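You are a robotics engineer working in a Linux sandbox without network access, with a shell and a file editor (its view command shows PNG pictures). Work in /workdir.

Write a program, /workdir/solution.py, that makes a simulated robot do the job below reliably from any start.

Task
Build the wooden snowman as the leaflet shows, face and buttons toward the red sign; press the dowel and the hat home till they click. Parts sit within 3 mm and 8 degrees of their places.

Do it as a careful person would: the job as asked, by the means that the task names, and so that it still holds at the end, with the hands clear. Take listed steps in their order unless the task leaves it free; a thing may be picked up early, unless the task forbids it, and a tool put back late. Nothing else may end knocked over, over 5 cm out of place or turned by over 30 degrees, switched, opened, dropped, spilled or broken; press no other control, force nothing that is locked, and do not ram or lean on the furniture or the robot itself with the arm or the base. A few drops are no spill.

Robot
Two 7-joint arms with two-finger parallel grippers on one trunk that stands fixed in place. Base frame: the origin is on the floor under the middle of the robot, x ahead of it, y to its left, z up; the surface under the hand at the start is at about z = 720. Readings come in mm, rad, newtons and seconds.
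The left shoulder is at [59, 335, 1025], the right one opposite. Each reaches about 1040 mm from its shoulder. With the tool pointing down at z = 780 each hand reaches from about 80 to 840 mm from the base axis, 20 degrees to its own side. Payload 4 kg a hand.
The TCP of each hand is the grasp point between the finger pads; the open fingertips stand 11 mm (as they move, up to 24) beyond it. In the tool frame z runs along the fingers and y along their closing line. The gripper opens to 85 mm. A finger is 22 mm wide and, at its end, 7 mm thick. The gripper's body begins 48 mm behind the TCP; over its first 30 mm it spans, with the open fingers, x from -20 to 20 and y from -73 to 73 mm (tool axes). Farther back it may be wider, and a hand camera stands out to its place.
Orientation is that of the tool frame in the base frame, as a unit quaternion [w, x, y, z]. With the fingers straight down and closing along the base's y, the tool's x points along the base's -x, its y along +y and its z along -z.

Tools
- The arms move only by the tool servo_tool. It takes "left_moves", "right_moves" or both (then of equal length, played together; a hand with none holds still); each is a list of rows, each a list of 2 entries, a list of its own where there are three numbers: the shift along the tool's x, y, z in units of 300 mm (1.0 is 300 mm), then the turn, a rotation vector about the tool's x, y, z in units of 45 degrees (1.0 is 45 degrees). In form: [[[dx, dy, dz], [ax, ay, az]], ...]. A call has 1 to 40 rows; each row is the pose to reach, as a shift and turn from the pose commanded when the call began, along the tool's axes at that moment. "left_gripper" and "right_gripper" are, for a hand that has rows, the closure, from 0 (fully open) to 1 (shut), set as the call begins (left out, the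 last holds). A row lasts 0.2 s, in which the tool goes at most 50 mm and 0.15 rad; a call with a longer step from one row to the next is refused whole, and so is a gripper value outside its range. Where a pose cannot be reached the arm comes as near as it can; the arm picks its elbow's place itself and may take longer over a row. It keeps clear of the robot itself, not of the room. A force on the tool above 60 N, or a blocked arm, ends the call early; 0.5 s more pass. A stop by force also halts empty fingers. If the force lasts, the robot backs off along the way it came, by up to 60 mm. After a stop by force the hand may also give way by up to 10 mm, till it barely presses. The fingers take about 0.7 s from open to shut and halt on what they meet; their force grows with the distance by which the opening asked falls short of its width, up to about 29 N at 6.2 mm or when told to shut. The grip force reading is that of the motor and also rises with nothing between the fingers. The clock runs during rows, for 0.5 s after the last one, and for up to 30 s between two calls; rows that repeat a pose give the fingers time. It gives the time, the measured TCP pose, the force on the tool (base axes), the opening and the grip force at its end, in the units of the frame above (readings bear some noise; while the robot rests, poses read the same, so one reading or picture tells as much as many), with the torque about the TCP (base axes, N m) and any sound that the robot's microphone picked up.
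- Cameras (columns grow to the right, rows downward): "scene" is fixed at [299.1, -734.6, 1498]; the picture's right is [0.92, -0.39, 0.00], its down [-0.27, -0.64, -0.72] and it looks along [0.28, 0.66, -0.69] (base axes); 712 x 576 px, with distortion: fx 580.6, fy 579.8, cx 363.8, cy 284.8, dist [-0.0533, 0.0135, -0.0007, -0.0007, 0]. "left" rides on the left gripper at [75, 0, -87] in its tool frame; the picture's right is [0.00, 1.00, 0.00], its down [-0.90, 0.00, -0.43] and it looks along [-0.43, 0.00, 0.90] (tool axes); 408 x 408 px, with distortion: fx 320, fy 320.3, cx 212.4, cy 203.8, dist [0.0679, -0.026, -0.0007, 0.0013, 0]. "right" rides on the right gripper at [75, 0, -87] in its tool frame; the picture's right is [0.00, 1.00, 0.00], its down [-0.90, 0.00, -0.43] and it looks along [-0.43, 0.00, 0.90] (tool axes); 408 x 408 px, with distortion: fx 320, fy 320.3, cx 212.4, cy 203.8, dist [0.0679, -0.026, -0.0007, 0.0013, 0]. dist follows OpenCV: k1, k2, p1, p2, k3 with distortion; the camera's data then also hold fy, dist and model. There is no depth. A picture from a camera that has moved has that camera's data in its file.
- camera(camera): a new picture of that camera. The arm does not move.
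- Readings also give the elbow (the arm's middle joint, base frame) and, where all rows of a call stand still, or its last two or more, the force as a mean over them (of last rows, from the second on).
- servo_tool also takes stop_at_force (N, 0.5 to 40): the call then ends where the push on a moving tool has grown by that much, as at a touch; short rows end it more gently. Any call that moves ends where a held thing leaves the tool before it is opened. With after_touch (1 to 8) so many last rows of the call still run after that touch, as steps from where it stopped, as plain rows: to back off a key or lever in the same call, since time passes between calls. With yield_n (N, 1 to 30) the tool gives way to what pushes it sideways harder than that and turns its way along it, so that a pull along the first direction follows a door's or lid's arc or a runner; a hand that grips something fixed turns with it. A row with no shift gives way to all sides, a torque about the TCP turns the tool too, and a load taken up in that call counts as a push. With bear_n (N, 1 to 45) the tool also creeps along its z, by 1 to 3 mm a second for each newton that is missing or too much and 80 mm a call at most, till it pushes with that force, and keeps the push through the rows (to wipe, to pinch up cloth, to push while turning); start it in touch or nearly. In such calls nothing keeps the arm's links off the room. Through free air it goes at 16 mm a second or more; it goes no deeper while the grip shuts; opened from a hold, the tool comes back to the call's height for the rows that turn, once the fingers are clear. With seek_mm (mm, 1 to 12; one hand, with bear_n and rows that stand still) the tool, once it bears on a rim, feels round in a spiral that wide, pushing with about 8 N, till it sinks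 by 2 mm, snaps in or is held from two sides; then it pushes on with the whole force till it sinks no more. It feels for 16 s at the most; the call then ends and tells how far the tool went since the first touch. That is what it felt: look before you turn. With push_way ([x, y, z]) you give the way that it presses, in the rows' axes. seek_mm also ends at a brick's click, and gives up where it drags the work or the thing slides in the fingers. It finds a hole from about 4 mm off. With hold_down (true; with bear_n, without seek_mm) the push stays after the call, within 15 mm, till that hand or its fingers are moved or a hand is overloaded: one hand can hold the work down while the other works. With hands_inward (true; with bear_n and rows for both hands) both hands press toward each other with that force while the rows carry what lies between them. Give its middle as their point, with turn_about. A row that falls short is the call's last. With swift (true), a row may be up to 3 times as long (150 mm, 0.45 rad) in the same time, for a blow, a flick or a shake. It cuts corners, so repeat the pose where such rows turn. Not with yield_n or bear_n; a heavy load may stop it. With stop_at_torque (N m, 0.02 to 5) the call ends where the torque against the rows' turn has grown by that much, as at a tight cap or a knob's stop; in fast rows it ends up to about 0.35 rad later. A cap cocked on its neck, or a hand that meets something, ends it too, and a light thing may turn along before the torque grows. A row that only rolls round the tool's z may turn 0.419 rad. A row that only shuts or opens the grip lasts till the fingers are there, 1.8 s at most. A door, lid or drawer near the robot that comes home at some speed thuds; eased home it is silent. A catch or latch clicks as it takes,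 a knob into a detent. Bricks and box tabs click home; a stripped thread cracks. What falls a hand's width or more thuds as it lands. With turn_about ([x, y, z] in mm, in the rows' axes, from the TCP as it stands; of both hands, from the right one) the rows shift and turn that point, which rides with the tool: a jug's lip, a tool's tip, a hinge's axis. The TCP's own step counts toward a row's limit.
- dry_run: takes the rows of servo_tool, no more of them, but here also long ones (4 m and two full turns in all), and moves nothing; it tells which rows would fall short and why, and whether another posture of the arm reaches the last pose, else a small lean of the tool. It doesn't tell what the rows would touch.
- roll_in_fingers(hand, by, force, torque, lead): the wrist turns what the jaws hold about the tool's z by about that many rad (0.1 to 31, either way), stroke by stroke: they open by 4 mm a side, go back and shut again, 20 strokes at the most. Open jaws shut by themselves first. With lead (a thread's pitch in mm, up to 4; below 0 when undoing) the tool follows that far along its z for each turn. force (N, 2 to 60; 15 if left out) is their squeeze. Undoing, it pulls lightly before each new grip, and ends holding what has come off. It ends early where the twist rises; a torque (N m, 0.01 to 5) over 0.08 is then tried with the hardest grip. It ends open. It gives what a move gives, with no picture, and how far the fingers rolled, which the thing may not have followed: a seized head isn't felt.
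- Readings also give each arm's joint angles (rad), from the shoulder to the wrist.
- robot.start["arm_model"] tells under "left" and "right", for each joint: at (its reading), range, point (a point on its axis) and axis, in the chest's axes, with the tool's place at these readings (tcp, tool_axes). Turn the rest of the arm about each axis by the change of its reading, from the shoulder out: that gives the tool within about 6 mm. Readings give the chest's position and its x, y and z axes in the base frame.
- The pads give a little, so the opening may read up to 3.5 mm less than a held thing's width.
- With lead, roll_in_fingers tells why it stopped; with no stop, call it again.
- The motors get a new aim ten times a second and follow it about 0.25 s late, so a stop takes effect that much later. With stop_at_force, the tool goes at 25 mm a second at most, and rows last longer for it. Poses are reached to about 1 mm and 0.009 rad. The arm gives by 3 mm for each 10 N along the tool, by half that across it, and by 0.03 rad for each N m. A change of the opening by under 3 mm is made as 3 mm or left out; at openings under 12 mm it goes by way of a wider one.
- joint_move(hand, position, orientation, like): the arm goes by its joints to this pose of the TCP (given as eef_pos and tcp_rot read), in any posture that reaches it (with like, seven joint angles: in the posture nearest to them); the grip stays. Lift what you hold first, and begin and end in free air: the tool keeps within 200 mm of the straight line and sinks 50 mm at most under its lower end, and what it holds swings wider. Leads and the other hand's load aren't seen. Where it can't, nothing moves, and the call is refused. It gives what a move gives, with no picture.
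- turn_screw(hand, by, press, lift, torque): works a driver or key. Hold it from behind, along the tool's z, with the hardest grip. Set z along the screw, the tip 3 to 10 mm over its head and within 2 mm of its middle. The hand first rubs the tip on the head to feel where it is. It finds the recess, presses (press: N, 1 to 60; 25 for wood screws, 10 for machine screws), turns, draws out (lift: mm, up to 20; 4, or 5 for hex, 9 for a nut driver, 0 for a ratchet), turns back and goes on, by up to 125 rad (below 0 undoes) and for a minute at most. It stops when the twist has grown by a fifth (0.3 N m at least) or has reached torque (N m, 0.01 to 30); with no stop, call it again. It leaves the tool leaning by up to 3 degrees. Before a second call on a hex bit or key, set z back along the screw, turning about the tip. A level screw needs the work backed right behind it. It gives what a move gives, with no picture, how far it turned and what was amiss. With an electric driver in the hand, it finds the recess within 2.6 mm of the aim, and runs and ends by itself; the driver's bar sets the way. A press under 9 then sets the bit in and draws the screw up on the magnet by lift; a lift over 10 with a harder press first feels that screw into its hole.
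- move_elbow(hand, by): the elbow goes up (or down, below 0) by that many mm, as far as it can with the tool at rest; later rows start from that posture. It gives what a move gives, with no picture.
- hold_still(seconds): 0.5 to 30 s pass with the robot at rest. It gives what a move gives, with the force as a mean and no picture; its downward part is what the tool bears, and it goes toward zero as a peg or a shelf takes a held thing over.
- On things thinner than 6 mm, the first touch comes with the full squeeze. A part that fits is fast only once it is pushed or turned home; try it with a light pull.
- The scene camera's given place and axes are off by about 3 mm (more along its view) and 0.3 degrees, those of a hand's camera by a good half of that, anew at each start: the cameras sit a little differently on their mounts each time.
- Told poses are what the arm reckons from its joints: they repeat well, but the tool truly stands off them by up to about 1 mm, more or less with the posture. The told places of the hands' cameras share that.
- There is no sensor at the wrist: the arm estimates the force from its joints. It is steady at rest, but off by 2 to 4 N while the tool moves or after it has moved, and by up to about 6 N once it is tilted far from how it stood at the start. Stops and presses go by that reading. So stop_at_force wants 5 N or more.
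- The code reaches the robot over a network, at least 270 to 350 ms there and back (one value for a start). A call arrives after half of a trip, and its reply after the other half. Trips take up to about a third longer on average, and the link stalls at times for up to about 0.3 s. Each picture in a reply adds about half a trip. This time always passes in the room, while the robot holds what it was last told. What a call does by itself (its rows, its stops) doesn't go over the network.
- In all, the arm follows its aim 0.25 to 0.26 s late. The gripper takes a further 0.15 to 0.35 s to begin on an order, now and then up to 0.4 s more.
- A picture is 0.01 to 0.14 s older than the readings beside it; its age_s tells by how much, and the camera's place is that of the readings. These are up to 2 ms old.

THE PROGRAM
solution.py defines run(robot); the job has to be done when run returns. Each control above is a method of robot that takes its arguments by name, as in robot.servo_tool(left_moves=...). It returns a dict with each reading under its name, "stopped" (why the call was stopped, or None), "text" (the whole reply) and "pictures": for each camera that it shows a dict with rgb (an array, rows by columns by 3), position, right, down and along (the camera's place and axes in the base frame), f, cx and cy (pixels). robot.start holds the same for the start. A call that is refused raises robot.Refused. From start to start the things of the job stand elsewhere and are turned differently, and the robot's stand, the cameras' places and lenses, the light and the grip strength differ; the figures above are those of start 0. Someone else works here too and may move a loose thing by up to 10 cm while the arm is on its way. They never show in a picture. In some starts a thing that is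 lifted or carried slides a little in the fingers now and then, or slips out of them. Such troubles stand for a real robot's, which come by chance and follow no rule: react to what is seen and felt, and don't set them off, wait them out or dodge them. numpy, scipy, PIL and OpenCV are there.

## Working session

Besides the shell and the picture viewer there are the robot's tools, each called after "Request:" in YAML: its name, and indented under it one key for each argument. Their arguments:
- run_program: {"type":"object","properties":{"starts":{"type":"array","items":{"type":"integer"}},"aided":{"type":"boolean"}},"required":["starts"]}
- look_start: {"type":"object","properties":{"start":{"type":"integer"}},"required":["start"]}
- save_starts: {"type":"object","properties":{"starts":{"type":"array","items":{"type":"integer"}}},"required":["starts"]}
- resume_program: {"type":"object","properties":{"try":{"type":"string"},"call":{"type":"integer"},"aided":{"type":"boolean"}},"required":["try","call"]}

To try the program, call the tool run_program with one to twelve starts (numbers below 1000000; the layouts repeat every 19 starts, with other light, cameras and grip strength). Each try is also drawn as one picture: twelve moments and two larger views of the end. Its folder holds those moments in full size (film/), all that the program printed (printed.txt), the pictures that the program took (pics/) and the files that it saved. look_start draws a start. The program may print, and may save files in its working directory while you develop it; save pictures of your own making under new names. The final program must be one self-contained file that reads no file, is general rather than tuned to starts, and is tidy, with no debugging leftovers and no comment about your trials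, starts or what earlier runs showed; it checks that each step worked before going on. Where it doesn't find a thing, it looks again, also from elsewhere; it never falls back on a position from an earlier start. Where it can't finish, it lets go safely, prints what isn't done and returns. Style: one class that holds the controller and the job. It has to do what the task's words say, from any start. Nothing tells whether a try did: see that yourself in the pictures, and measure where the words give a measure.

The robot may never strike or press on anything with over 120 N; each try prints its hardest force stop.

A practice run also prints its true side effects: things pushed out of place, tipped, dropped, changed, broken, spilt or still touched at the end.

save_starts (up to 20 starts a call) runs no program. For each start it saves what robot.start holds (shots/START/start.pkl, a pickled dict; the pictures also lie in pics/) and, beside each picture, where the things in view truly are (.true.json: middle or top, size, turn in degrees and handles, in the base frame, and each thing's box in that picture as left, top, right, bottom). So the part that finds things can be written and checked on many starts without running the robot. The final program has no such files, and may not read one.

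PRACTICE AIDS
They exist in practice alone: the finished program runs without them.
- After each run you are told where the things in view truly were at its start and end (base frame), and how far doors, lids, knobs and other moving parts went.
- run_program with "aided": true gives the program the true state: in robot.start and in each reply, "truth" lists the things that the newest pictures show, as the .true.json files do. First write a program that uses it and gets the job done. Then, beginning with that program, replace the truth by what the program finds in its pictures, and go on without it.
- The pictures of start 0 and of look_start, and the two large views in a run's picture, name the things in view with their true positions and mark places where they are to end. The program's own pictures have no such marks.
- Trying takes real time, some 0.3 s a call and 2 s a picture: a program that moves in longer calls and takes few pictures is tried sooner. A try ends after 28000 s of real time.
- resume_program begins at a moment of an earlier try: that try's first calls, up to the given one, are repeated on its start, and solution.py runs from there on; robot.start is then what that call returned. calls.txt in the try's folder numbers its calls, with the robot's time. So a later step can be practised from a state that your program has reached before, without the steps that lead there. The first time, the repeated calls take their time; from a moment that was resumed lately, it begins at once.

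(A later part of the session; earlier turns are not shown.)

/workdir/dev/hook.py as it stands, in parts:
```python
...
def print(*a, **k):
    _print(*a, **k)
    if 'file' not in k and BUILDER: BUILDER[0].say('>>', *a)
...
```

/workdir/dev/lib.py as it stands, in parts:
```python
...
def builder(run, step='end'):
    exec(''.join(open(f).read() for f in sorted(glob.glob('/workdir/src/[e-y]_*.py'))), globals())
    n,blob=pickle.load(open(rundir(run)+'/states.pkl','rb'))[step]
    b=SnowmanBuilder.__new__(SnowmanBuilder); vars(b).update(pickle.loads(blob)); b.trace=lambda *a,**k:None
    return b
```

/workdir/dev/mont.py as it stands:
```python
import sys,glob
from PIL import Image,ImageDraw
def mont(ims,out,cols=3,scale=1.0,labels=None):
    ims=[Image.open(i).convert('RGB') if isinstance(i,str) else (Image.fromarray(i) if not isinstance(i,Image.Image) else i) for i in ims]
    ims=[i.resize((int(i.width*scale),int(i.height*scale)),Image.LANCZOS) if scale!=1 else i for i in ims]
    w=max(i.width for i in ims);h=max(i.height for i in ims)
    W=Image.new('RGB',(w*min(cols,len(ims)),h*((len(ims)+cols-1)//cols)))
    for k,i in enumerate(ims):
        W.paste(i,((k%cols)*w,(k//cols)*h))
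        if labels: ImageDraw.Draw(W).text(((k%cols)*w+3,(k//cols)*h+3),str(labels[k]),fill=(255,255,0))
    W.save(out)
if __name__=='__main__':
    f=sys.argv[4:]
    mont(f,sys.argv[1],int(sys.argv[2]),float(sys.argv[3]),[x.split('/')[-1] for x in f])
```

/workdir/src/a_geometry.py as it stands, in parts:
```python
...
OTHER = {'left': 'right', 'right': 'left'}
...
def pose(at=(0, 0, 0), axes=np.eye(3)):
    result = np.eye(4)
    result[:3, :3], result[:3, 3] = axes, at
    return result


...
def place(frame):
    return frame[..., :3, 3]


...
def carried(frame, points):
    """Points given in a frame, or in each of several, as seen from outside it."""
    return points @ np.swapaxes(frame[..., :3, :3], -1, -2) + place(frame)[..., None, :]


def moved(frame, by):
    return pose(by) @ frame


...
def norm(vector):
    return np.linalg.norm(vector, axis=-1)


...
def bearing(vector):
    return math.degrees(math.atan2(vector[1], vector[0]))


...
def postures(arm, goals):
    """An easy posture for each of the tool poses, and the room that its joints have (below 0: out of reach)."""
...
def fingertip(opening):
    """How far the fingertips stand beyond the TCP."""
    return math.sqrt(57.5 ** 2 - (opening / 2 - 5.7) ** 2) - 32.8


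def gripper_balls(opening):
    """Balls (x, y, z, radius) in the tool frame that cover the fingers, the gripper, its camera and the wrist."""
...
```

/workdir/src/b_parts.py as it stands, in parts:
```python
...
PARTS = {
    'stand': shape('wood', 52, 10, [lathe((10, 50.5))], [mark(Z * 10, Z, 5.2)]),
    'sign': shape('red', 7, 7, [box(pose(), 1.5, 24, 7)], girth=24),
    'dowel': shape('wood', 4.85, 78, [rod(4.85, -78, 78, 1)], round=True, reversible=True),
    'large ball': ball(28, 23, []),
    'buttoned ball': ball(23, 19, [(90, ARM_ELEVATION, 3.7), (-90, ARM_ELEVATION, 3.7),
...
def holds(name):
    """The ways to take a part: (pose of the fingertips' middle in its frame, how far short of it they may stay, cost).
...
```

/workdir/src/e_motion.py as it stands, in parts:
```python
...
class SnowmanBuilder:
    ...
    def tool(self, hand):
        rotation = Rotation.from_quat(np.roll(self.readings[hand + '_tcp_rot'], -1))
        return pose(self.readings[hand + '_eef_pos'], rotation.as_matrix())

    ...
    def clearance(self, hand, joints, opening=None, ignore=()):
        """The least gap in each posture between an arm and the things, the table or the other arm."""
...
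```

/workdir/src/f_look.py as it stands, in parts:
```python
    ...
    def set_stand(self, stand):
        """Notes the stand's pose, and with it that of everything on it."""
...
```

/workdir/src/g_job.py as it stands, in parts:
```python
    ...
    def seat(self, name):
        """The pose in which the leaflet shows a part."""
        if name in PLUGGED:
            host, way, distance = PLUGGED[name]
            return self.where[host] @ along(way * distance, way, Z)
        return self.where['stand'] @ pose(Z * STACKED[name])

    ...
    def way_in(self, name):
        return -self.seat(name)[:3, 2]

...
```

```bash
cd /workdir && cat src/g_job.py
```

```text
    # ------------------------------------------------------------ planning

    def seat(self, name):
        """The pose in which the leaflet shows a part."""
        if name in PLUGGED:
            host, way, distance = PLUGGED[name]
            return self.where[host] @ along(way * distance, way, Z)
        return self.where['stand'] @ pose(Z * STACKED[name])

    def is_mounted(self, name, frame):
        """Whether a part at this pose is in the stand, on the dowel or in its socket, home or not."""
        if name in PLUGGED and PLUGGED[name][0] not in self.built or name != 'dowel' and 'dowel' not in self.built:
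            return False
        offset = inverse(self.seat(name)) @ frame
        return norm(place(offset)[:2]) < 10 and abs(offset[2, 2]) > 0.9 and place(offset)[2] > -6 \
            and self.depth(name, frame) > 0

    def depth(self, name, frame):
        """How far a part's leading end is past the mouth."""
        return (place(frame) - self.mouth(name)) @ self.way_in(name) + PARTS[name].half

    def mouth(self, name):
        """Where a part's leading end meets what it goes onto or into."""
        host = HOSTS[name]
        way, reach = (PLUGGED[name][1], PARTS[host].radius) if name in PLUGGED else (Z, PARTS[host].half)
        return place(self.where[host] @ pose(way * reach))

    def way_in(self, name):
        return -self.seat(name)[:3, 2]

    def way_out(self, name, frame):
        """The straight shift that takes a part from a pose into free air."""
        if not self.is_mounted(name, frame):
            return frame[:3, 2] * 45 if name == 'dowel' and frame[2, 2] > 0.9 else Z * 25
        return self.mouth(name) - self.way_in(name) * (PARTS[name].half + 10) - place(frame)

    def grasps(self, name):
        """The tool poses, in a part's frame, that take it as deep as the fingertips may go where it lies; their costs."""
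        part, frame = PARTS[name], self.where[name]
        mounted = self.is_mounted(name, frame)
        on_rest = part.raised and abs(frame[2, 3] - BOARD - part.raised) < 2
        up, height = Z, frame[2, 3] - (BOARD if on_rest or mounted and name in PLUGGED else underside(part, frame))
        if name == 'scarf':
            up, height = frame[:3, 2], part.half
        corners = box(pose(), 11, part.radius + 12, 0)
        tools, costs = [], []
        for hold, spare, cost in holds(name):
            at = frame @ hold
            if at[2, 2] < (0.1 if mounted else -0.35) and abs(at[2, 1]) < 0.5:
                room = height + ((carried(at, corners) - place(frame)) @ up).min() - min(2, 0.06 * height)
                short = max(0, -room / max(-at[:3, 2] @ up, 0.1))
                if short < spare:
                    tools.append(hold @ pose(-Z * (short + fingertip(part.width))))
                    costs.append(cost + 60 / (spare + 2 - short) + 100 * abs(at[2, 1]))
        return np.array(tools).reshape(-1, 4, 4), np.array(costs)

    def rate(self, hand, name, frame, tools):
        """The cost of each way to hold a part at a pose and on the way out of it; infinite where it can't be done."""
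        costs, at = np.full(len(tools), np.inf), frame @ tools
        fair = (at[:, 2, 2] < 0.2) & (abs(at[:, 2, 1]) < 0.75)
        if fair.any():
            at = at[fair]
            goals = np.concatenate([at, moved(at, self.way_out(name, frame)), at @ pose(-Z * 50)])
            joints, room = postures(self.arms[hand], goals)
            gap = np.minimum(*(self.clearance(hand, joints, opening, (name, name + ' rest', 'other arm'))
                               for opening in (PARTS[name].width, self.gape(name))))
            each = np.where((room > 0.15) & (gap > 0.3), cramp(room) + 2 * np.maximum(10 - gap, 0), np.inf)
            costs[fair] = each.reshape(3, -1).max(0)
        return costs

    def gape(self, name):
        return 2 * PARTS[name].radius + min(16, 2.5 * PARTS[name].radius)

    def targets(self, name):
        """Where a part could be brought next, the best first: its seat, other poses on the dowel, the board."""
        part, seat, frame = PARTS[name], self.seat(name), self.where[name]
        if name in PLUGGED or not part.round:
            yield seat, 0
        if name in STACKED:
            off = abs(turn_of(inverse(seat) @ frame)[2]) if self.is_mounted(name, frame) and frame[2, 2] > 0 else 360
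            for yaw in sorted(range(-150, 181, 30), key=abs):
                if part.round or 0 < abs(yaw) < off - 15:
                    yield seat @ turn(Z * yaw), 0 if part.round else 100 + abs(yaw)
        ways = [] if name == 'dowel' and frame[2, 2] > 0.9 else [pose(axes=frame[:3, :3])]
        if name in STACKED and name != 'dowel':
            tipped = [turn(heading(bearing(frame[:3, 2]) + a) * 90) @ ways[0] for a in range(0, 360, 45)]
            ways += [pose()] + [way for way in tipped if way[2, 2] > frame[2, 2] + 0.7]
        for way, spot, yaw in itertools.product(sorted(ways, key=lambda way: -way[2, 2]), self.free_spots(name),
                                                range(0, 360, 60)):
            yield pose(spot + Z * (BOARD - underside(part, way))) @ turn(Z * yaw) @ way, 1000 - 200 * way[2, 2]

    def free_spots(self, name):
        """Two places on the board, in reach of both hands, that lie farthest from everything."""
        spots = np.array([(x, y, BOARD) for x in range(460, 620, 20) for y in range(-240, 241, 20)], float)
        room = self.gaps(spots + Z * 15)
        if self.board is not None:
            inside = [cv2.pointPolygonTest(self.board, (x, y), True) for x, y, _ in spots]
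            room = np.minimum(room, 2 * np.array(inside))
        return [spots[side][room[side].argmax()] * [1, 1, 0] for side in (spots[:, 1] > 0, spots[:, 1] < 0)]

    def plan(self, name):
        """The best hand and grip for a part, and the pose to which they bring it."""
        tools, costs = self.grasps(name)
        if not len(tools):
            raise RuntimeError(f'the {name} lies so that it cannot be taken')
        picks = {hand: costs + self.rate(hand, name, self.where[name], tools) for hand in HANDS}
        best = Record(cost=np.inf)
        for target, cost in self.targets(name):
            for hand, pick in picks.items():
                usable = np.flatnonzero(pick + cost < best.cost)
                if len(usable):
                    totals = cost + pick[usable] + self.rate(hand, name, target, tools[usable])
                    if totals.min() < best.cost:
                        best = Record(cost=totals.min(), hand=hand, grip=inverse(tools[usable[totals.argmin()]]), target=target)
        if best.cost == np.inf:
            raise RuntimeError(f'no hand can get at the {name}')
        return best

    # ------------------------------------------------------------ handling

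    def take(self, name, hand, grip):
        """Takes hold of a part, after a last look that it is still there."""
        part, frame = PARTS[name], self.where[name]
        if not self.go(hand, frame @ inverse(grip) @ pose(-Z * 50), self.gape(name)):
            raise RuntimeError(f'there is no free way to the {name}')
        view = self.unhidden(self.picture(hand), frame, (name,))
        seen, share = recognised(self.model(name, frame), [frame], [view], [2, 2, 0.2, 0, 0, 0 if part.round else 1], 20)
        self.trace(name, seen, share, 0, [view])
        if share < 0.45 or norm(place(seen) - place(frame)) > 8:
            raise RuntimeError(f'the {name} is no longer where it was')
        at = seen @ inverse(grip)
        self.move(hand, at @ pose(-Z * 9), step=12)
        self.push(hand, at, at[:3, 2], 3, step=5)
        self.set_opening(hand, part.width - 1 if part.soft else 0)
        if not -5 < self.opening(hand) - part.width < 2:
            self.draw_back(hand, name)
            raise RuntimeError(f'the fingers missed the {name}')
        grip = inverse(self.tool(hand)) @ seen
        self.held[hand] = Record(name=name, grip=moved(grip, -Y * grip[1, 3]), width=self.opening(hand))
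        del self.where[name]

    def let_go(self, hand):
        """Opens the fingers and draws them back."""
        load, self.held[hand] = self.held[hand], None
        self.where[load.name] = self.tool(hand) @ load.grip
        self.draw_back(hand, load.name)

    def draw_back(self, hand, name):
        self.set_opening(hand, self.gape(name))
        self.move(hand, self.aim[hand] @ pose(-Z * 45), step=12)

    def see_load(self, hand, view):
        """Measures how the held part sits in the fingers, in a view from either hand; tells whether it could."""
        load, at = self.held[hand], self.tool(hand)
        frame = at @ load.grip
        part = PARTS[load.name]
        if part.soft:
            part = squashed(part, load.grip[1, :3], self.opening(hand))
        elif load.name in PLUGGED and self.is_mounted(load.name, frame):
            part = cut(part, self.depth(load.name, frame) + 2 - part.half, 99)
        axes = along(place(frame), Z, np.cross(at[:3, 1], Z))[:3, :3]
        spread = [0.6, 0.6, 2, 1, 2, 3] if view.hand == hand else [2, 0, 2, 0, 3, 0]
        seen, share = fit(part, frame, [view], spread, axes)
        if share < 0.7 and (load.name in STACKED or view.hand != hand):
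            starts = [turned(frame, axes[:, 1] * angle, place(at) + axes[:, 2] * 10) for angle in range(-30, 31, 10)]
            fits = [fit(part, match(part, start, view, 30, level=False)[1], [view], [4, 1, 4, 2, 6, 2], axes)
                    for start in starts]
            slid = max(fits, key=lambda entry: entry[1])
            if slid[1] > max(0.55, share + 0.12):
                seen, share = slid
        self.trace(load.name, seen, share, 0, [view], part)
        if share > 0.45:
            load.grip = inverse(at) @ seen
        return share > 0.45

    def sight(self, hand, target):
        """Looks past the held part at what it goes onto or into, and measures both."""
        load = self.held[hand]
        part, host, mouth = PARTS[load.name], HOSTS[load.name], self.mouth(load.name)
        entry = moved(target, self.way_out(load.name, target))
        at = entry @ inverse(load.grip)
        shifts = np.array(list(itertools.product(range(-60, 61, 12), range(-60, 61, 12), (0, 20, 40))))
        shifts = np.concatenate([shifts - at[:3, 2] * back for back in (0, 60, 120)])
        sights = (mouth - place(at) - shifts) @ at[:3, :3] - CAMERA_AT
        between = CAMERA_AT + sights[:, None] * np.linspace(0.3, 1, 24)[:, None]
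        fingers = gripper_balls(self.opening(hand))
        gap = np.minimum(distance_from(part, load.grip, between),
                         (norm(between[..., None, :] - fingers[:, :3]) - fingers[:, 3]).min(-1) - 2)
        if load.name in PLUGGED:
            gap = np.minimum(gap, 6 + self.gaps(carried(at, between) + shifts[:, None], (host,)))
        off_centre = np.degrees(np.arccos(unit(sights) @ CAMERA_WAY))
        costs = np.where((gap.min(-1) > 9) & (off_centre < 26), norm(shifts) + off_centre, np.inf)
        choices = [(moved(at, shifts[i]), costs[i]) for i in np.argsort(costs)[:120] if costs[i] < np.inf]
        if not self.go_to_best(hand, choices, margin=5):
            raise RuntimeError(f'there is no free way to the snowman with the {load.name}')
        view = self.picture(hand)
        if not self.see_load(hand, view) and load.name in STACKED:
            raise RuntimeError(f'cannot see how the {load.name} sits in the fingers')
        view = covered(view, solids_of(part, view.tool @ load.grip), 4)
        for name in dict.fromkeys(('stand', host)):
            frame, model = self.where[name], DOWEL_TOP if name == 'dowel' else PARTS[name]
            top = frame @ pose(Z * model.half)
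            spread = [2, 2, 0.3, 1, 1, 3] if model.colour == 'white' else [2, 2, 0.3, 0, 0, 0]
            seen, share = recognised(model, [frame], [self.unhidden(view, top, (name,))], spread, 12)
            self.trace(name, seen, share, 0, [view], model)
            if share < 0.5 and name == host:
                raise RuntimeError(f'the {host} is not where it was')
            if name == 'dowel':
                foot = place(self.seat(name) @ pose(-Z * model.half))
                way = unit(place(seen @ pose(Z * model.half)) - foot)
                self.where[name] = along(foot + way * model.half, way)
            elif name == host and name != 'stand':
                self.where[name] = seen
            elif share > 0.7:
                self.set_stand(seen)

    def insert(self, hand, target):
        """Brings the held part onto the dowel or into the stand, trying around the place seen if it meets the rim."""
        load = self.held[hand]
        name, attitude = load.name, inverse(self.seat(load.name)) @ target
        tight = name in PRESSED
        for ahead, aside in ((0, 0), (1.3, 0), (-1.3, 0), (0, 1.3), (0, -1.3), (2.6, 0), (-2.6, 0), (0, 0)):
            self.sight(hand, self.seat(name) @ attitude)
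            target, way = self.seat(name) @ attitude, self.way_in(name)
            home = target @ inverse(load.grip)
            across = home[:3, 1]
            entry = moved(home, self.way_out(name, target) + aside * across + ahead * np.cross(across, way))
            lead = place(inverse(home) @ moved(target, way * PARTS[name].half))
            self.move(hand, moved(entry, -way * 3), step=12)
            self.push(hand, moved(entry, way * 16), way, 8 if tight else 4, lead)
            if PARTS[name].soft:
                self.see_load(hand, self.picture(hand))
            self.trace_push(name, 6 - self.depth(name, self.tool(hand) @ load.grip))
            if self.depth(name, self.tool(hand) @ load.grip) > 3:
                if tight:
                    self.push(hand, moved(home, way * 2), way, 16)
                else:
                    self.move(hand, moved(home, -way * min(7, (place(home) - place(entry)) @ way - 16)), step=6)
                    self.push(hand, home, way, 3, step=4)
                self.trace_push(name, -self.depth(name, self.tool(hand) @ load.grip))
                if self.depth(name, self.tool(hand) @ load.grip) > 7:
                    return
            self.move(hand, entry, step=6)
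        raise RuntimeError(f'the {name} does not go in')

    def watch(self, hand):
        """Measures the held part and its host with the other hand's camera, from the side."""
        load, other = self.held[hand], OTHER[hand]
        host, way = HOSTS[load.name], self.way_in(load.name)
        eyes = [(heading(bearing(way) + side * aside, rise), abs(aside - 95) + rise)
                for side in (1, -1) for aside in range(75, 126, 10) for rise in (5, 15, 25)]
        view = self.look(self.mouth(load.name), eyes, 150, [other], (host,))
        view = covered(view, [carried(self.tool(hand), solid) for solid in finger_solids(self.opening(hand))], 4)
        if not self.see_load(hand, view):
            raise RuntimeError(f'cannot see how the {load.name} sits in the fingers')
        frame = self.where[host]
        view = self.unhidden(covered(view, solids_of(PARTS[load.name], self.tool(hand) @ load.grip), 4), frame, (host,))
        seen, share = fit(PARTS[host], frame, [view], [3, 0, 2, 0, 2, 0], along(place(frame), Z, way)[:3, :3])
        self.trace(host, seen, share, 0, [view])
        if share < 0.5:
            raise RuntimeError(f'the {host} is not where it was')
        level = Z * (frame[2, 3] - seen[2, 3])
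        self.where[host] = moved(seen, level)
        load.grip = inverse(self.tool(hand)) @ moved(self.tool(hand) @ load.grip, level)
        return self.depth(load.name, self.tool(hand) @ load.grip)

    def plug(self, hand):
        """Plugs the held part into its socket, steered by what both cameras see."""
        load = self.held[hand]
        name = load.name
        full = self.depth(name, self.seat(name))

        def at(depth):
            way = self.way_in(name)
            return moved(self.seat(name), way * (depth - full) + np.cross(way, Z) * aside) @ inverse(load.grip)

        def advance(depth):
            self.push(hand, at(depth), self.way_in(name), 5, place(load.grip @ pose(-Z * PARTS[name].half)))
            depth = self.watch(hand)
            self.trace_push(name, -depth)
            return depth
        for aside in (0, 1, -1, 0):
            self.sight(hand, self.seat(name))
            self.move(hand, at(-12), step=12)
            self.watch(hand)
            self.move(hand, at(-8), step=8)
            advance(-3)
            if advance(5) > 3.5:
                depth = advance(full - 3 if name == 'nose' else full + 1)
                if depth > full - 5:
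                    return
            self.move(hand, at(-10), step=6)
        raise RuntimeError(f'the {name} does not go in')

    def pinch(self):
        """Presses the nose home by pinching it and the head, which leaves the loose stand where it is."""
        head, way = PARTS['head'], self.way_in('nose')
        span = head.radius + PLUGGED['nose'][2] + PARTS['nose'].half
        middle = place(self.where['head']) + way * (head.radius - span / 2)
        choices = [(tool(middle, bearing(way) + side * 90, tilt, roll) @ pose(-Z * 68), abs(tilt - 85) + 20 * (roll == 0))
                   for side in (1, -1) for tilt in (80, 85, 90) for roll in (180, 0)]
        hand = self.nearest_to(middle, choices, FULL_OPENING)
        start = self.aim[hand]
        self.move(hand, start @ pose(Z * 60), step=10)
        self.set_opening(hand, span - 5)
        self.trace_push('nose', self.opening(hand))
        if span - 3 < self.opening(hand) < span + 0.8:
            self.snapped.add('nose')
        self.set_opening(hand, FULL_OPENING)
        self.move(hand, start, step=12)
        self.where['nose'] = self.seat('nose')

    def nearest_to(self, point, choices, opening, margin=12):
        """Brings the nearest hand that can to the best of several (pose, cost), and tells which it is."""
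        for hand in sorted(HANDS, key=lambda side: norm(self.arms[side].points[1] - point)):
            if self.go_to_best(hand, choices, opening, margin):
                return hand
        raise RuntimeError('no hand can get there')

    def spin(self, hand, target):
        """Turns the held part on the dowel, as far toward the target as the arm can."""
        start = moved(self.aim[hand], Z * 1.5)
        frame = self.tool(hand) @ self.held[hand].grip
        angle = wrapped(bearing(target[:3, 0]) - bearing(frame[:3, 0]))
        path = [turned(start, Z * a, place(frame)) for a in np.linspace(0, angle, 2 + int(abs(angle) / 4))]
        while len(path) > 1 and followed(self.arms[hand], self.joints(hand), path) is None:
            path.pop()
        self.servo(hand, path + [moved(path[-1], -Z * 1.5)] * 2)

    def set_down(self, hand, target):
        """Stands the held part on the board."""
        at = target @ inverse(self.held[hand].grip)
        if not self.go(hand, moved(at, Z * 25)):
            raise RuntimeError('there is no free way to a free place on the board')
        self.see_load(hand, self.picture(hand))
        self.push(hand, target @ inverse(self.held[hand].grip), -Z, 3, step=6)

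    def carry(self, name):
        """Takes a part and brings it to its seat, or else to a place from which that is easier."""
        plan = self.plan(name)
        hand, frame = plan.hand, self.where[name]
        self.trace_plan(name, plan)
        self.take(name, hand, plan.grip)
        if not self.is_mounted(name, plan.target):
            self.move(hand, moved(self.aim[hand], self.way_out(name, frame)), step=10)
            self.set_down(hand, plan.target)
        elif name in PLUGGED:
            self.move(hand, moved(self.aim[hand], self.way_out(name, frame)), step=10)
            self.plug(hand)
        elif self.is_mounted(name, frame) and frame[2, 2] * plan.target[2, 2] > 0.9:
            self.spin(hand, plan.target)
        else:
            self.move(hand, moved(self.aim[hand], self.way_out(name, frame)), step=10)
            clicks = self.clicks
            self.insert(hand, plan.target)
            if self.clicks > clicks:
                self.snapped.add(name)
        self.let_go(hand)

    def press(self, name):
        """Presses a part home with the tips of the shut fingers."""
        part, seat = PARTS[name], self.seat(name)
        way, end = -seat[:3, 2], place(self.where[name] @ pose(Z * part.half))
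        home = place(seat @ pose(Z * part.half))
        choices = []
        for azimuth, tilt in itertools.product(range(0, 360, 30), (0, 10, 20, 30)):
            at = along(end, -way) @ tool((0, 0, 0), azimuth, tilt, 180) @ pose((11 if tilt else 0, 0, -fingertip(0)))
            choices.append((moved(at, -way * 12), tilt))
        hand = self.nearest_to(end, choices, 0, margin=3)
        at, clicks = moved(self.aim[hand], way * 12), self.clicks
        tip = place(inverse(at) @ pose(end))
        self.push(hand, moved(at, way * 1.5), way, 1.5, tip, step=4)
        beyond, limit = (3, 48) if name in PRESSED else (0, 10)
        short = self.push(hand, moved(at, home - end + way * beyond), way, limit, tip)
        self.trace_push(name, short)
        if self.clicks > clicks:
            self.snapped.add(name)
        self.where[name] = moved(self.where[name], home - end)
        self.move(hand, moved(self.aim[hand], -way * 25), step=8)

    # ------------------------------------------------------------ the job

    def fault(self, name):
        """What is wrong with a part as it was last seen, or None."""
        frame = self.where[name]
        if not self.is_mounted(name, frame) or name in STACKED and frame[2, 2] < 0:
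            return 'not in place'
        offset = inverse(self.seat(name)) @ frame
        if name in PRESSED or name == 'nose':
            return None if name in self.snapped else 'not pressed home'
        if place(offset)[2] > 2:
            return 'not pressed home' if name in STACKED else 'not in place'
        return 'turned' if name in STACKED and not PARTS[name].round and abs(turn_of(offset)[2]) > 3 else None

    def free_hands(self):
        """Lets go of everything safely, and lifts the hands."""
        for hand in HANDS:
            if self.held[hand]:
                name = self.held[hand].name
                frame = self.tool(hand) @ self.held[hand].grip
                if not self.is_mounted(name, frame):
                    spot = min(self.free_spots(name), key=lambda at: norm(at - place(frame)))
                    target = pose(spot, frame[:3, :3])
                    self.set_down(hand, moved(target, Z * (BOARD - underside(PARTS[name], target))))
                self.let_go(hand)

    def do_step(self, name):
        """Works on one step of the leaflet until its part is seen to be right; tells whether it is."""
        for _ in range(TRIES):
            try:
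                self.free_hands()
                if not PARTS[name].round and name in STACKED and self.is_mounted(name, self.where.get(name, pose())):
                    self.find_stand()
                self.locate(name)
                fault = self.fault(name)
                if fault is None:
                    self.built.append(name)
                    return True
                if fault != 'not pressed home':
                    self.carry(name)
                elif name == 'nose':
                    self.pinch()
                else:
                    self.press(name)
            except RuntimeError as trouble:
                print(f'{name}: {trouble}')
        return False

    def prepare(self):
        for _ in range(3):
            try:
                self.survey(['stand'])
                for hand in HANDS:
                    if hand not in self.calibrated:
                        self.calibrate(hand)
                return True
            except RuntimeError as trouble:
                print(trouble)
                self.where.clear()
        return False

    def build(self, steps=STEPS):
        if self.prepare():
            all(self.do_step(name) for name in steps)
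        self.free_hands()
        for hand in HANDS:
            self.park(hand)
        undone = [name for name in STEPS if name not in self.built]
        print('Not done: ' + ', '.join(undone) if undone else 'The snowman is built.')
```

```bash
cd /workdir; echo ------; cat dev/hook.py; echo -----; cat dev/build.sh dev/x6.py dev/x2.py dev/state.py dev/lib.py dev/tr.sh dev/fits.py dev/calls.py dev/rep.py
```

```text
------


# ================= DEV HOOK =================
import pickle, time, traceback, sys
np.set_printoptions(suppress=True, linewidth=200, precision=2)
class Spy:
    def __init__(s, robot):
        s._r = robot; s.start = robot.start; s.Refused = robot.Refused; s.n = 0; s.truth = robot.start.get('truth'); s.pic = None; s.calls = []
    def __getattr__(s, name):
        f = getattr(s._r, name)
        def g(**k):
            s.n += 1
            try: r = f(**k)
            except s.Refused as e:
                print('   REFUSED', name, str(e)[:200]); raise
            if 'truth' in r and name == 'camera': s.truth = r['truth']
            if name == 'camera': s.pic = r['pictures'][k['camera']]
            else:
                extra = [l for l in r['text'].split('\n') if not l.startswith(('left', 'right', 'chest', 'clock', 'stopped', 'truth'))]
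                if extra or r['stopped']: BUILDER[0].say('   CALL', name, r['stopped'], [e[:200] for e in extra])
            s.calls.append((s.n, name, {a: (len(b) if a.endswith('moves') else b) for a, b in k.items()}, BUILDER[0].aim.copy(), sys._getframe(3).f_code.co_name, {a: b for a, b in r.items() if a not in ('pictures', 'text', 'truth')}))
            return r
        return g
TRUE={'large ball':'large ball','buttoned ball':'buttoned ball','scarf':'felt scarf','head':'snowman head','brim':'hat brim','nose':'carrot nose','dowel':'long dowel','crown':'hat crown','stand':'log stand','left twig':'twig arm','right twig':'twig arm'}
class Dev(SnowmanBuilder):
    def __init__(s, robot):
        s.log = []; s.tag = ''; s.out = open('trace.txt', 'w'); s.states = {}
        super().__init__(robot)
    def say(s, *a):
        print(f"[{s.robot.n} {s.readings['clock']:.0f}s]", *a, file=s.out, flush=True)
    def picture(s, hand):
        v = super().picture(hand)
        f = sys._getframe(1); tag = s.tag or (f.f_back if f.f_code.co_name == 'look' else f).f_code.co_name
        s.log.append(dict(tag=tag, n=s.robot.n, hand=hand, pic=s.robot.pic, tool=v.tool, mount=s.mount[hand], opening=s.opening(hand), gains=s.gains[hand], truth=s.robot.truth, where=dict(s.where), built=list(s.built), held={h: l and dict(vars(l)) for h, l in s.held.items()}, joints=s.joints(hand), fits=[]))
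        v.log = s.log[-1]
        return v
    def true(s, name):
        return [t for t in (s.robot.truth or []) if name in t['name']]
    def trace(s, name, frame, share, lead, views, model=None):
        views[-1].log['fits'].append((name, frame, share, vars(model) if model else None))
        T = sorted(s.true(TRUE[name]), key=lambda t: norm(np.array(t['centre']) - place(frame)))
        tr = ''
        if T:
            t = T[0]; c = np.array(t['centre'], float) - (Z * 7 if name == 'stand' else 0)
            yaw = bearing(frame[:3, 2]) if name in PLUGGED else bearing(frame[:3, 0]) + 90
            tr = f"err {(place(frame) - c).round(1)} yaw {wrapped(yaw - t['yaw']):.1f} truetilt {t['tilt']}"
        s.say(sys._getframe(1).f_code.co_name, name, views[-1].hand[0], len(views), place(frame).round(1), f"az {bearing(frame[:3, 0]):.1f} tilt {math.degrees(math.acos(np.clip(frame[2, 2], -1, 1))):.1f} share {share:.2f} lead {lead:.1f}", tr)
    def trace_push(s, name, short):
        s.say('  pushed', name, f'short {short:.1f} clicks {s.clicks}')
    def trace_plan(s, name, p):
        d = lambda T: f"az {bearing(T[:3, 2]):.0f} tilt {math.degrees(math.acos(np.clip(-T[2, 2], -1, 1))):.0f} camaz {bearing(T[:3, 0]):.0f}"
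        s.say('PLAN', name, p.hand, f'cost {p.cost:.0f}', 'pick', d(s.where[name] @ inverse(p.grip)), 'put', d(p.target @ inverse(p.grip)), place(p.target).round(), f'yaw {bearing(p.target[:3, 0]):.0f}', 'grip', place(p.grip).round(1))
    def do_step(s, name):
        s.states[name] = (s.robot.n, pickle.dumps({k: v for k, v in vars(s).items() if k not in ('robot', 'log', 'out', 'states', 'tag')}))
        s.say('=== STEP', name)
        ok = super().do_step(name)
        s.say('=== DONE' if ok else '=== FAILED', name)
        s.dump()
        return ok
    def dump(s):
        s.states['end'] = (s.robot.n, pickle.dumps({k: v for k, v in vars(s).items() if k not in ('robot', 'log', 'out', 'states', 'tag')}))
        pickle.dump(s.log, open('log.pkl', 'wb')); pickle.dump(s.robot.calls, open('calls.pkl', 'wb')); pickle.dump(s.states, open('states.pkl', 'wb'))
_print = print
def print(*a, **k):
    _print(*a, **k)
    if 'file' not in k and BUILDER: BUILDER[0].say('>>', *a)
BUILDER = []
def make(robot, state=None):
    if state is None: b = Dev(Spy(robot))
    else:
        import base64
        b = Dev.__new__(Dev); b.robot = Spy(robot); b.log = []; b.tag = ''; b.out = open('trace.txt', 'w'); b.states = {}
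        vars(b).update(pickle.loads(base64.b64decode(state)))
    BUILDER[:] = [b]
    return b
-----
#!/bin/bash
# build.sh            -> final program ; build.sh X.py -> dev program
cd /workdir
if [ -z "$1" ]; then cat src/*.py > solution.py; else cat $(ls src/*.py | grep -v z_run) dev/hook.py "$@" > solution.py; fi
python -c "import ast;ast.parse(open('solution.py').read())" && wc -l solution.py
TRIES = 3
def run(robot):
    b = make(robot, STATE)
    try:
        for n in STEPS:
            if n not in b.built and not b.do_step(n): break
    finally:
        b.dump()
TRIES = 5
def run(robot):
    b = make(robot)
    try:
        b.build()
    finally:
        b.dump()
# state.py run step -> writes dev/_state.py, prints call number
exec(open('/workdir/dev/lib.py').read())
import base64
n,blob=pickle.load(open(rundir(sys.argv[1])+'/states.pkl','rb'))[sys.argv[2]]
open('/workdir/dev/_state.py','w').write(f"STATE = {base64.b64encode(blob)!r}\n"); print(rundir(sys.argv[1]),'call',n)
import pickle,glob,sys,time,json
for _f in sorted(glob.glob('/workdir/src/[a-d]_*.py')): exec(compile(open(_f).read(),_f,'exec'))
sys.path.insert(0,'/workdir/dev')
from mont import mont
np.set_printoptions(suppress=True,linewidth=200,precision=2)
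def campose(p): return pose(p['position'],Rotation.from_matrix(np.column_stack([p['right'],p['down'],p['along']])).as_matrix())
def tl(r,h): return campose(r['pictures'][h])@inverse(MOUNT) if h+'_eef_pos' not in r else pose(r[h+'_eef_pos'],Rotation.from_quat(r[h+'_tcp_rot'],scalar_first=True).as_matrix())
def oldviews(run):
    return {t:make_view(r['pictures'][c],c,tl(r,c),MOUNT,r.get(c+'_gripper_width',85),np.ones(3)) for t,c,r in pickle.load(open(glob.glob(f'/workdir/runs/{run}*')[0]+'/log.pkl','rb')) if c!='scene'}
def overlay(view,items,size=380,zoom=None,showfree=False):
    """items: (part,frame)"""
    P=[project(view,carried(T,outline(p,T,view)[0])) for p,T in items]
    A=np.concatenate(P); H,W=view.free.shape; A=A[(A>0).all(1)&(A<W).all(1)]
    if not len(A): A=np.array([[0,0],[W,H]])
    c=(A.min(0)+A.max(0))/2; z=zoom or size/(np.ptp(A,axis=0).max()+24)
    M=np.array([[z,0,size/2-z*c[0]],[0,z,size/2-z*c[1]]])
    src=view.image*(1 if not showfree else (0.6+0.4*view.free[...,None]))
    im=cv2.warpAffine(np.clip(src,0,255).astype(np.uint8),M,(size,size),flags=cv2.INTER_CUBIC)
    for p in P:
        for u in p@M[:,:2].T+M[:,2]: cv2.circle(im,tuple(int(x) for x in (u*16).round()),14,(0,255,0),-1,cv2.LINE_AA,4)
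    return im
def rundir(run):
    run=str(run)
    if '/' in run: return run
    r,_,st=run.partition(':')
    if r=='-': r=sorted(glob.glob('/workdir/runs/*'))[-1].split('/')[-1][:3]
    return sorted(glob.glob(f'/workdir/runs/{int(r):03d}_start{st or "*"}'))[0]
def load(run): return pickle.load(open(rundir(run)+'/log.pkl','rb'))
def mkview(e,mount=None):
    g=balance(e['pic']['rgb'],e['gains'])
    return make_view(e['pic'],e['hand'],e['tool'],e['mount'] if mount is None else mount,e['opening'],g)
def u8(a): return np.clip(a,0,255).astype(np.uint8)
NAMES={'large ball':'large ball','buttoned ball':'buttoned ball','felt scarf':'scarf','snowman head':'head','hat brim':'brim','carrot nose':'nose','long dowel':'dowel','hat crown':'crown','log stand':'stand'}
def truth_poses(truth):
    out={}
    for t in truth:
        c=np.array(t['centre'],float); n=NAMES.get(t['name'])
        if t['name']=='twig arm': n='left twig' if t['yaw']>0 else 'right twig'
        if n is None: continue
        T=pose(c)@turn(Z*(t['yaw']-90))
        if t['tilt']>170: T=T@turn(X*180)
        if n in('nose','left twig','right twig'): T=along(c,heading(t['yaw']),Z)
        if n=='stand': T[2,3]-=7; out['sign']=T@SIGN_AT
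        if n=='brim': T[2,3]+=.5
        if n=='scarf': T=T@pose((4.5,2.5,0))
        out[n]=T
    return out
RUNS=['8:0']+[f'9:{k}' for k in (2,3,5,7,8,9,11,12,15,16,17)]
def alltruth(L):
    o={}
    for e in L: o={**truth_poses(e['truth']),**o}
    return o
def builder(run, step='end'):
    exec(''.join(open(f).read() for f in sorted(glob.glob('/workdir/src/[e-y]_*.py'))), globals())
    n,blob=pickle.load(open(rundir(run)+'/states.pkl','rb'))[step]
    b=SnowmanBuilder.__new__(SnowmanBuilder); vars(b).update(pickle.loads(blob)); b.trace=lambda *a,**k:None
    return b
#!/bin/bash
# tr.sh run start [from-step]
f=$(ls -d /workdir/runs/$(printf %03d $1)_start$2)/trace.txt
if [ -n "$3" ]; then sed -n "/=== STEP $3/,\$p" $f; else cat $f; fi | sed 's/  */ /g; s/\[ /[/g; s/ \]/]/g; s/ lead \(0.0\|inf\)//; s/truetilt/tt/; s/share /s/; s/CALL servo_tool//; s/; the commanded.*//' | cut -c1-150
# fits.py run [filter-substring] [first] [last] : overlays of logged fits
exec(open('/workdir/dev/lib.py').read())
L=load(sys.argv[1]); pat=sys.argv[2] if len(sys.argv)>2 else ''; lo=int(sys.argv[3]) if len(sys.argv)>3 else 0; hi=int(sys.argv[4]) if len(sys.argv)>4 else 99999
ims=[];lab=[]
for e in L:
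    key=e['tag']+' '+' '.join(f[0] for f in e['fits'])
    if lo<=e['n']<=hi and any(p in key for p in pat.split(',')):
        v=mkview(e)
        if e['fits']: ims.append(overlay(v,[(Record(**f[3]) if f[3] else PARTS[f[0]],f[1]) for f in e["fits"] if f[0]!="stand" or len(e["fits"])==1],330))
        else: ims.append(cv2.resize(u8(v.image),(330,330),interpolation=cv2.INTER_AREA))
        lab.append(f"{e['n']} {e['hand'][0]} {key} "+' '.join(f'{f[2]:.2f}' for f in e['fits']))
mont(ims[:15],'/workdir/v/a.png',5,1,lab); print(len(ims))
# calls.py run first last hand
exec(open('/workdir/dev/lib.py').read())
C=pickle.load(open(rundir(sys.argv[1])+'/calls.pkl','rb')); lo,hi=int(sys.argv[2]),int(sys.argv[3])
for n,name,k,aim,fn,r in C:
    if lo<=n<=hi and name!='camera':
        h='left' if 'left_moves' in k or k.get('hand')=='left' else 'right'
        T=tl(r|{'pictures':{}},h)
        print(n,fn[:8],h[0],k.get(h+'_moves'),f"{r['clock']:.0f}",'at',place(T).round(1),'rot',turn_of(T@inverse(aim[h])).round(1),'prevaim-at',(place(aim[h])-place(T)).round(1),'F',np.array(r[h+'_ft_force']),'w',r[h+'_gripper_width'],r[h+'_finger_force'])
def rep(f,*pairs):
    f='/workdir/src/'+f if '/' not in f else f
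    s=open(f).read()
    for a,b in pairs:
        assert s.count(a)==1,(f,a,s.count(a))
        s=s.replace(a,b)
    open(f,'w').write(s)
```

```bash
cd /workdir && ls runs | tail -20; ls runs/031* ; cat dev/t_plan.py; cat dev/x7.py; nproc; free -g
```

```text
016_start0
017_start0
018_start0
019_start1
019_start2
019_start3
019_start5
019_start7
019_start8
021_start2
022_start2
023_start2
024_start2
025_start2
026_start2
027_start2
028_start2
029_start2
030_start2
031_start2
calls.pkl
calls.txt
film
film.png
log.pkl
pics
printed.txt
solution.py
states.pkl
trace.txt
# offline check of survey + planning with logged pictures
exec(open('/workdir/dev/lib.py').read())
exec(''.join(open(f).read() for f in sorted(glob.glob('/workdir/src/[e-y]_*.py'))))
def offline(r):
    st=pickle.load(open(f"/workdir/shots/{int(r.split(':')[1])%19}/start.pkl",'rb'))
    return SnowmanBuilder(Record(start=st))
if __name__=='__main__':
  for r in sys.argv[1:] or RUNS:
    L=load(r); W=alltruth(L); V=[mkview(e) for e in L if e['tag']=='survey']
    b=offline(r); b.overview=lambda k: V; t0=time.time(); b.survey(['stand'])
    print(r,round(time.time()-t0,1),{n[:6]:round(norm((place(b.where[n])-place(W[n]))[:2])) if n in b.where else None for n in W if n!='sign'})
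    b.where=dict(W)
    for n in STEPS:
        b.where[n]=righted(n,b.where[n]); t0=time.time()
        if n=='scarf': b.where[n]=b.where[n]
        try:
            p=b.plan(n); d=lambda T: f"{bearing(T[:3, 2]):.0f}/{math.degrees(math.acos(np.clip(-T[2, 2], -1, 1))):.0f}"
            print('   ',n[:6],p.hand[0],round(p.cost),d(b.where[n]@inverse(p.grip)),d(p.target@inverse(p.grip)),f'{time.time()-t0:.0f}s',end=';')
        except RuntimeError as e: print('   ',e,end=';')
        b.where[n]=b.seat(n); b.built.append(n)
    print()
def truth(b, names=('left twig','buttoned ball','crown','stand')):
    b.say('TRUTH', ' '.join(f"{n[:4]}{[int(c) for c in t['centre']]}y{t['yaw']:.0f}t{t['tilt']}" for n in names for t in b.true(TRUE[n]) if t['centre'][2]>800 or n=='stand'))
def run(robot):
    b = make(robot, STATE)
    try:
        b.tag='side'
        out=heading(81,25); c=np.array([604,-30,828.])
        b.where['left twig']=along(c,out,Z)
        # pull it out by 8 mm with a grip farther out, let go, then push on its end
        g=along(c,out,Z)@pose((-1,0,11))@holds('left twig')[2][0]@pose((0,0,-1-fingertip(6.5)))
        b.move('left', g@pose(-Z*40), step=10); b.move('left', g, step=8); b.set_opening('left',0); b.picture('right'); truth(b)
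        for d in (2,4,6,8):
            b.move('left', moved(g,out*d)); b.picture('right'); b.say(d, place(b.tool('left')), b.force('left')); truth(b)
        b.set_opening('left',14); b.move('left', b.aim['left']@pose(-Z*40), step=10); b.picture('right'); truth(b)
        end=c+out*31.3
        at=tool((0,0,0),81-180,55,180); at=pose(end-at[:3,2]*fingertip(0),at[:3,:3])@pose((5,0,0))
        b.say(b.go('left', moved(at,out*30), 0, may_park=False)); b.set_opening('left',0)
        for d in (12,8,5,2,0,-2,-4,-6,-8):
            b.move('left', moved(at,out*d), step=5); b.picture('right'); b.say(d, place(b.tool('left')), b.force('left')); truth(b)
        b.move('left', moved(at,out*20), step=8); b.picture('right'); truth(b)
    finally:
        b.dump()
2
               total        used        free      shared  buff/cache   available
Mem:               3           0           3           0           0           3
Swap:              0           0           0
```

```bash
cd /workdir && cat > dev/t_steady.py <<'EOF'
exec(open('/workdir/dev/lib.py').read())
b=builder('19:2','nose')
print({k:place(v).round(1).tolist() for k,v in b.where.items()}); print(place(b.leaflet), bearing(b.where['stand'][:3,0]))
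def hb(T,op):
    B=gripper_balls(op); return carried(T,B[:,:3]),B[:,3]
for dx,dy in ((595,-115),(645,35),(645,-115),(595,35)):
  b.set_stand(pose((dx,dy,0),b.where['stand'][:3,:3]))
  for name,hand in (('nose','left'),('left twig','left'),('right twig','right')):
    other=OTHER[hand]; seat=b.seat(name); way=b.way_in(name)
    for k,(hold,_,_) in enumerate(holds(name)):
        if k not in ((1,3) if name=='nose' else (1,)): continue
        home=seat@hold@pose(-Z*fingertip(PARTS[name].width))
        P,R=hb(home,PARTS[name].width+14); P2,R2=hb(moved(home,-way*22),PARTS[name].width); P=np.vstack([P,P2]); R=np.r_[R,R2]
        out=[]
        for tilt in (75,90):
            row=[]
            for aside in list(range(-150,-29,15))+list(range(30,151,15)):
                T=tool(place(b.seat('crown'))+Z*5,bearing(way)+aside,tilt,0)@pose(-Z*(fingertip(29)-7))
                Q,S=hb(T,45); g=(norm(Q[:,None]-P)-R-S[:,None]).min()
                J,room=postures(b.arms[other],[T,T@pose(-Z*50)]); c=b.clearance(other,J,45,('crown','other arm','dowel')).min()
                if room.min()>0.12: row.append(f"{aside}:g{g:.0f}c{c:.0f}r{room.min():.1f}")
            print(dx,dy,name,k,tilt,' '.join(row))
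EOF
python dev/t_steady.py
```

```text
{'stand': [596.1, -63.2, 736.0], 'left twig': [517.6, 295.1, 742.0], 'right twig': [526.1, -393.5, 742.0], 'nose': [537.0, 205.1, 742.0], 'sign': [552.1, -62.7, 753.0], 'dowel': [596.1, -63.5, 810.0], 'large ball': [596.9, -62.0, 769.0], 'buttoned ball': [597.1, -61.6, 811.0], 'scarf': [596.4, -63.9, 834.0], 'head': [596.1, -62.8, 854.0], 'brim': [596.6, -62.9, 872.5], 'crown': [596.1, -63.4, 888.8]}
[763.45 -31.   720.  ] 179.43433873724967
595 -115 nose 1 75 -45:g-26c7r0.2 -30:g-33c7r0.3 45:g-25c7r0.1 60:g-28c7r0.4 75:g-20c7r0.7 90:g-8c7r0.8 105:g4c7r0.5
595 -115 nose 1 90 45:g-26c7r0.2 60:g-19c7r0.3 75:g-20c7r0.8 90:g-7c7r0.7 105:g7c7r0.4
595 -115 nose 3 75 -45:g-26c7r0.2 -30:g-50c7r0.3 45:g-26c7r0.1 60:g-27c7r0.4 75:g-20c7r0.7 90:g3c7r0.8 105:g21c7r0.5
595 -115 nose 3 90 45:g-23c7r0.2 60:g-21c7r0.3 75:g-6c7r0.8 90:g6c7r0.7 105:g19c7r0.4
595 -115 left twig 1 75 45:g-28c7r0.2 60:g-23c7r0.3 75:g-20c7r0.3 90:g1c7r0.1 135:g25c7r0.1 150:g29c7r0.4
595 -115 left twig 1 90 135:g24c7r0.2 150:g28c7r0.3
595 -115 right twig 1 75 -150:g27c7r0.5 -135:g22c7r0.3 -120:g19c7r0.2 -105:g16c7r0.5 -90:g-1c7r0.4 -75:g-21c7r0.3 -60:g-22c7r0.2
595 -115 right twig 1 90 -150:g25c7r0.5 -135:g21c7r0.4 -120:g19c7r0.2 -105:g14c7r0.2 -90:g-1c7r0.2 -75:g-24c7r0.2 -60:g-28c7r0.1
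645 35 nose 1 75 -45:g-26c7r0.2 -30:g-33c7r0.3 30:g-33c7r0.3 45:g-25c7r0.3 60:g-28c7r0.5 75:g-20c7r0.8 90:g-8c7r1.0 105:g4c7r0.5
645 35 nose 1 90 -30:g-20c7r0.2 30:g-20c7r0.3 45:g-26c7r0.4 60:g-19c7r0.4 75:g-20c7r0.9 90:g-7c7r0.8 105:g7c7r0.4
645 35 nose 3 75 -45:g-26c7r0.2 -30:g-50c7r0.3 30:g-50c7r0.3 45:g-26c7r0.3 60:g-27c7r0.5 75:g-20c7r0.8 90:g3c7r1.0 105:g21c7r0.5
645 35 nose 3 90 -30:g-32c7r0.2 30:g-31c7r0.3 45:g-23c7r0.4 60:g-21c7r0.4 75:g-6c7r0.9 90:g6c7r0.8 105:g19c7r0.4
645 35 left twig 1 75 45:g-28c7r0.2 60:g-23c7r0.3 75:g-20c7r0.4 90:g1c7r0.4 120:g22c7r0.3 135:g25c7r0.3 150:g29c7r0.5
645 35 left twig 1 90 60:g-29c7r0.2 75:g-22c7r0.2 90:g1c7r0.2 120:g22c7r0.3 135:g24c7r0.4 150:g28c7r0.4
645 35 right twig 1 75 -150:g27c7r0.6 -135:g22c7r0.3 -120:g19c7r0.2 -90:g-1c7r0.4 -75:g-21c7r0.4 -60:g-22c7r0.3 -45:g-28c7r0.2
645 35 right twig 1 90 -150:g25c7r0.3 -135:g21c7r0.4 -120:g19c7r0.2 -75:g-24c7r0.2 -60:g-28c7r0.2
645 -115 nose 1 75 -45:g-26c7r0.2 -30:g-33c7r0.3 45:g-25c7r0.3 60:g-28c7r0.6 75:g-20c7r0.9 90:g-8c7r0.8 105:g4c7r0.4
645 -115 nose 1 90 -30:g-20c7r0.1 30:g-20c7r0.2 45:g-26c7r0.3 60:g-19c7r0.3 75:g-20c7r0.8 90:g-7c7r0.6 105:g7c7r0.3
645 -115 nose 3 75 -45:g-26c7r0.2 -30:g-50c7r0.3 45:g-26c7r0.3 60:g-27c7r0.6 75:g-20c7r0.9 90:g3c7r0.8 105:g21c7r0.4
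645 -115 nose 3 90 -30:g-32c7r0.1 30:g-31c7r0.2 45:g-23c7r0.3 60:g-21c7r0.3 75:g-6c7r0.8 90:g6c7r0.6 105:g19c7r0.3
645 -115 left twig 1 75 45:g-28c7r0.2 60:g-23c7r0.3 75:g-20c7r0.4 90:g1c7r0.2 135:g25c7r0.3 150:g29c7r0.6
645 -115 left twig 1 90 60:g-29c7r0.1 75:g-22c7r0.1 120:g22c7r0.2 135:g24c7r0.4 150:g28c7r0.3
645 -115 right twig 1 75 -150:g27c7r0.6 -135:g22c7r0.5 -120:g19c7r0.3 -105:g16c7r0.3 -90:g-1c7r0.5 -75:g-21c7r0.4 -60:g-22c7r0.3
645 -115 right twig 1 90 -150:g25c7r0.5 -135:g21c7r0.5 -120:g19c7r0.4 -105:g14c7r0.3 -90:g-1c7r0.3 -75:g-24c7r0.3 -60:g-28c7r0.2
595 35 nose 1 75 -30:g-33c7r0.2 30:g-33c7r0.2 45:g-25c7r0.2 60:g-28c7r0.4 75:g-20c7r0.7 90:g-8c7r1.0 105:g4c7r0.8 120:g14c7r0.2
595 35 nose 1 90 30:g-20c7r0.2 45:g-26c7r0.2 60:g-19c7r0.4 75:g-20c7r0.4 90:g-7c7r0.9 105:g7c7r0.6
595 35 nose 3 75 -30:g-50c7r0.2 30:g-50c7r0.2 45:g-26c7r0.2 60:g-27c7r0.4 75:g-20c7r0.7 90:g3c7r1.0 105:g21c7r0.8 120:g23c7r0.2
595 35 nose 3 90 30:g-31c7r0.2 45:g-23c7r0.2 60:g-21c7r0.4 75:g-6c7r0.4 90:g6c7r0.9 105:g19c7r0.6
595 35 left twig 1 75 -150:g30c7r0.1 60:g-23c7r0.2 75:g-20c7r0.3 90:g1c7r0.4 120:g22c7r0.2 135:g25c7r0.2 150:g29c7r0.4
595 35 left twig 1 90 75:g-22c7r0.1 120:g22c7r0.2 135:g24c7r0.3 150:g28c7r0.4
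595 35 right twig 1 75 -150:g27c7r0.4 -135:g22c7r0.2 -90:g-1c7r0.3 -75:g-21c7r0.3 -60:g-22c7r0.3 -45:g-28c7r0.2
595 35 right twig 1 90 -150:g25c7r0.3 -135:g21c7r0.2
```

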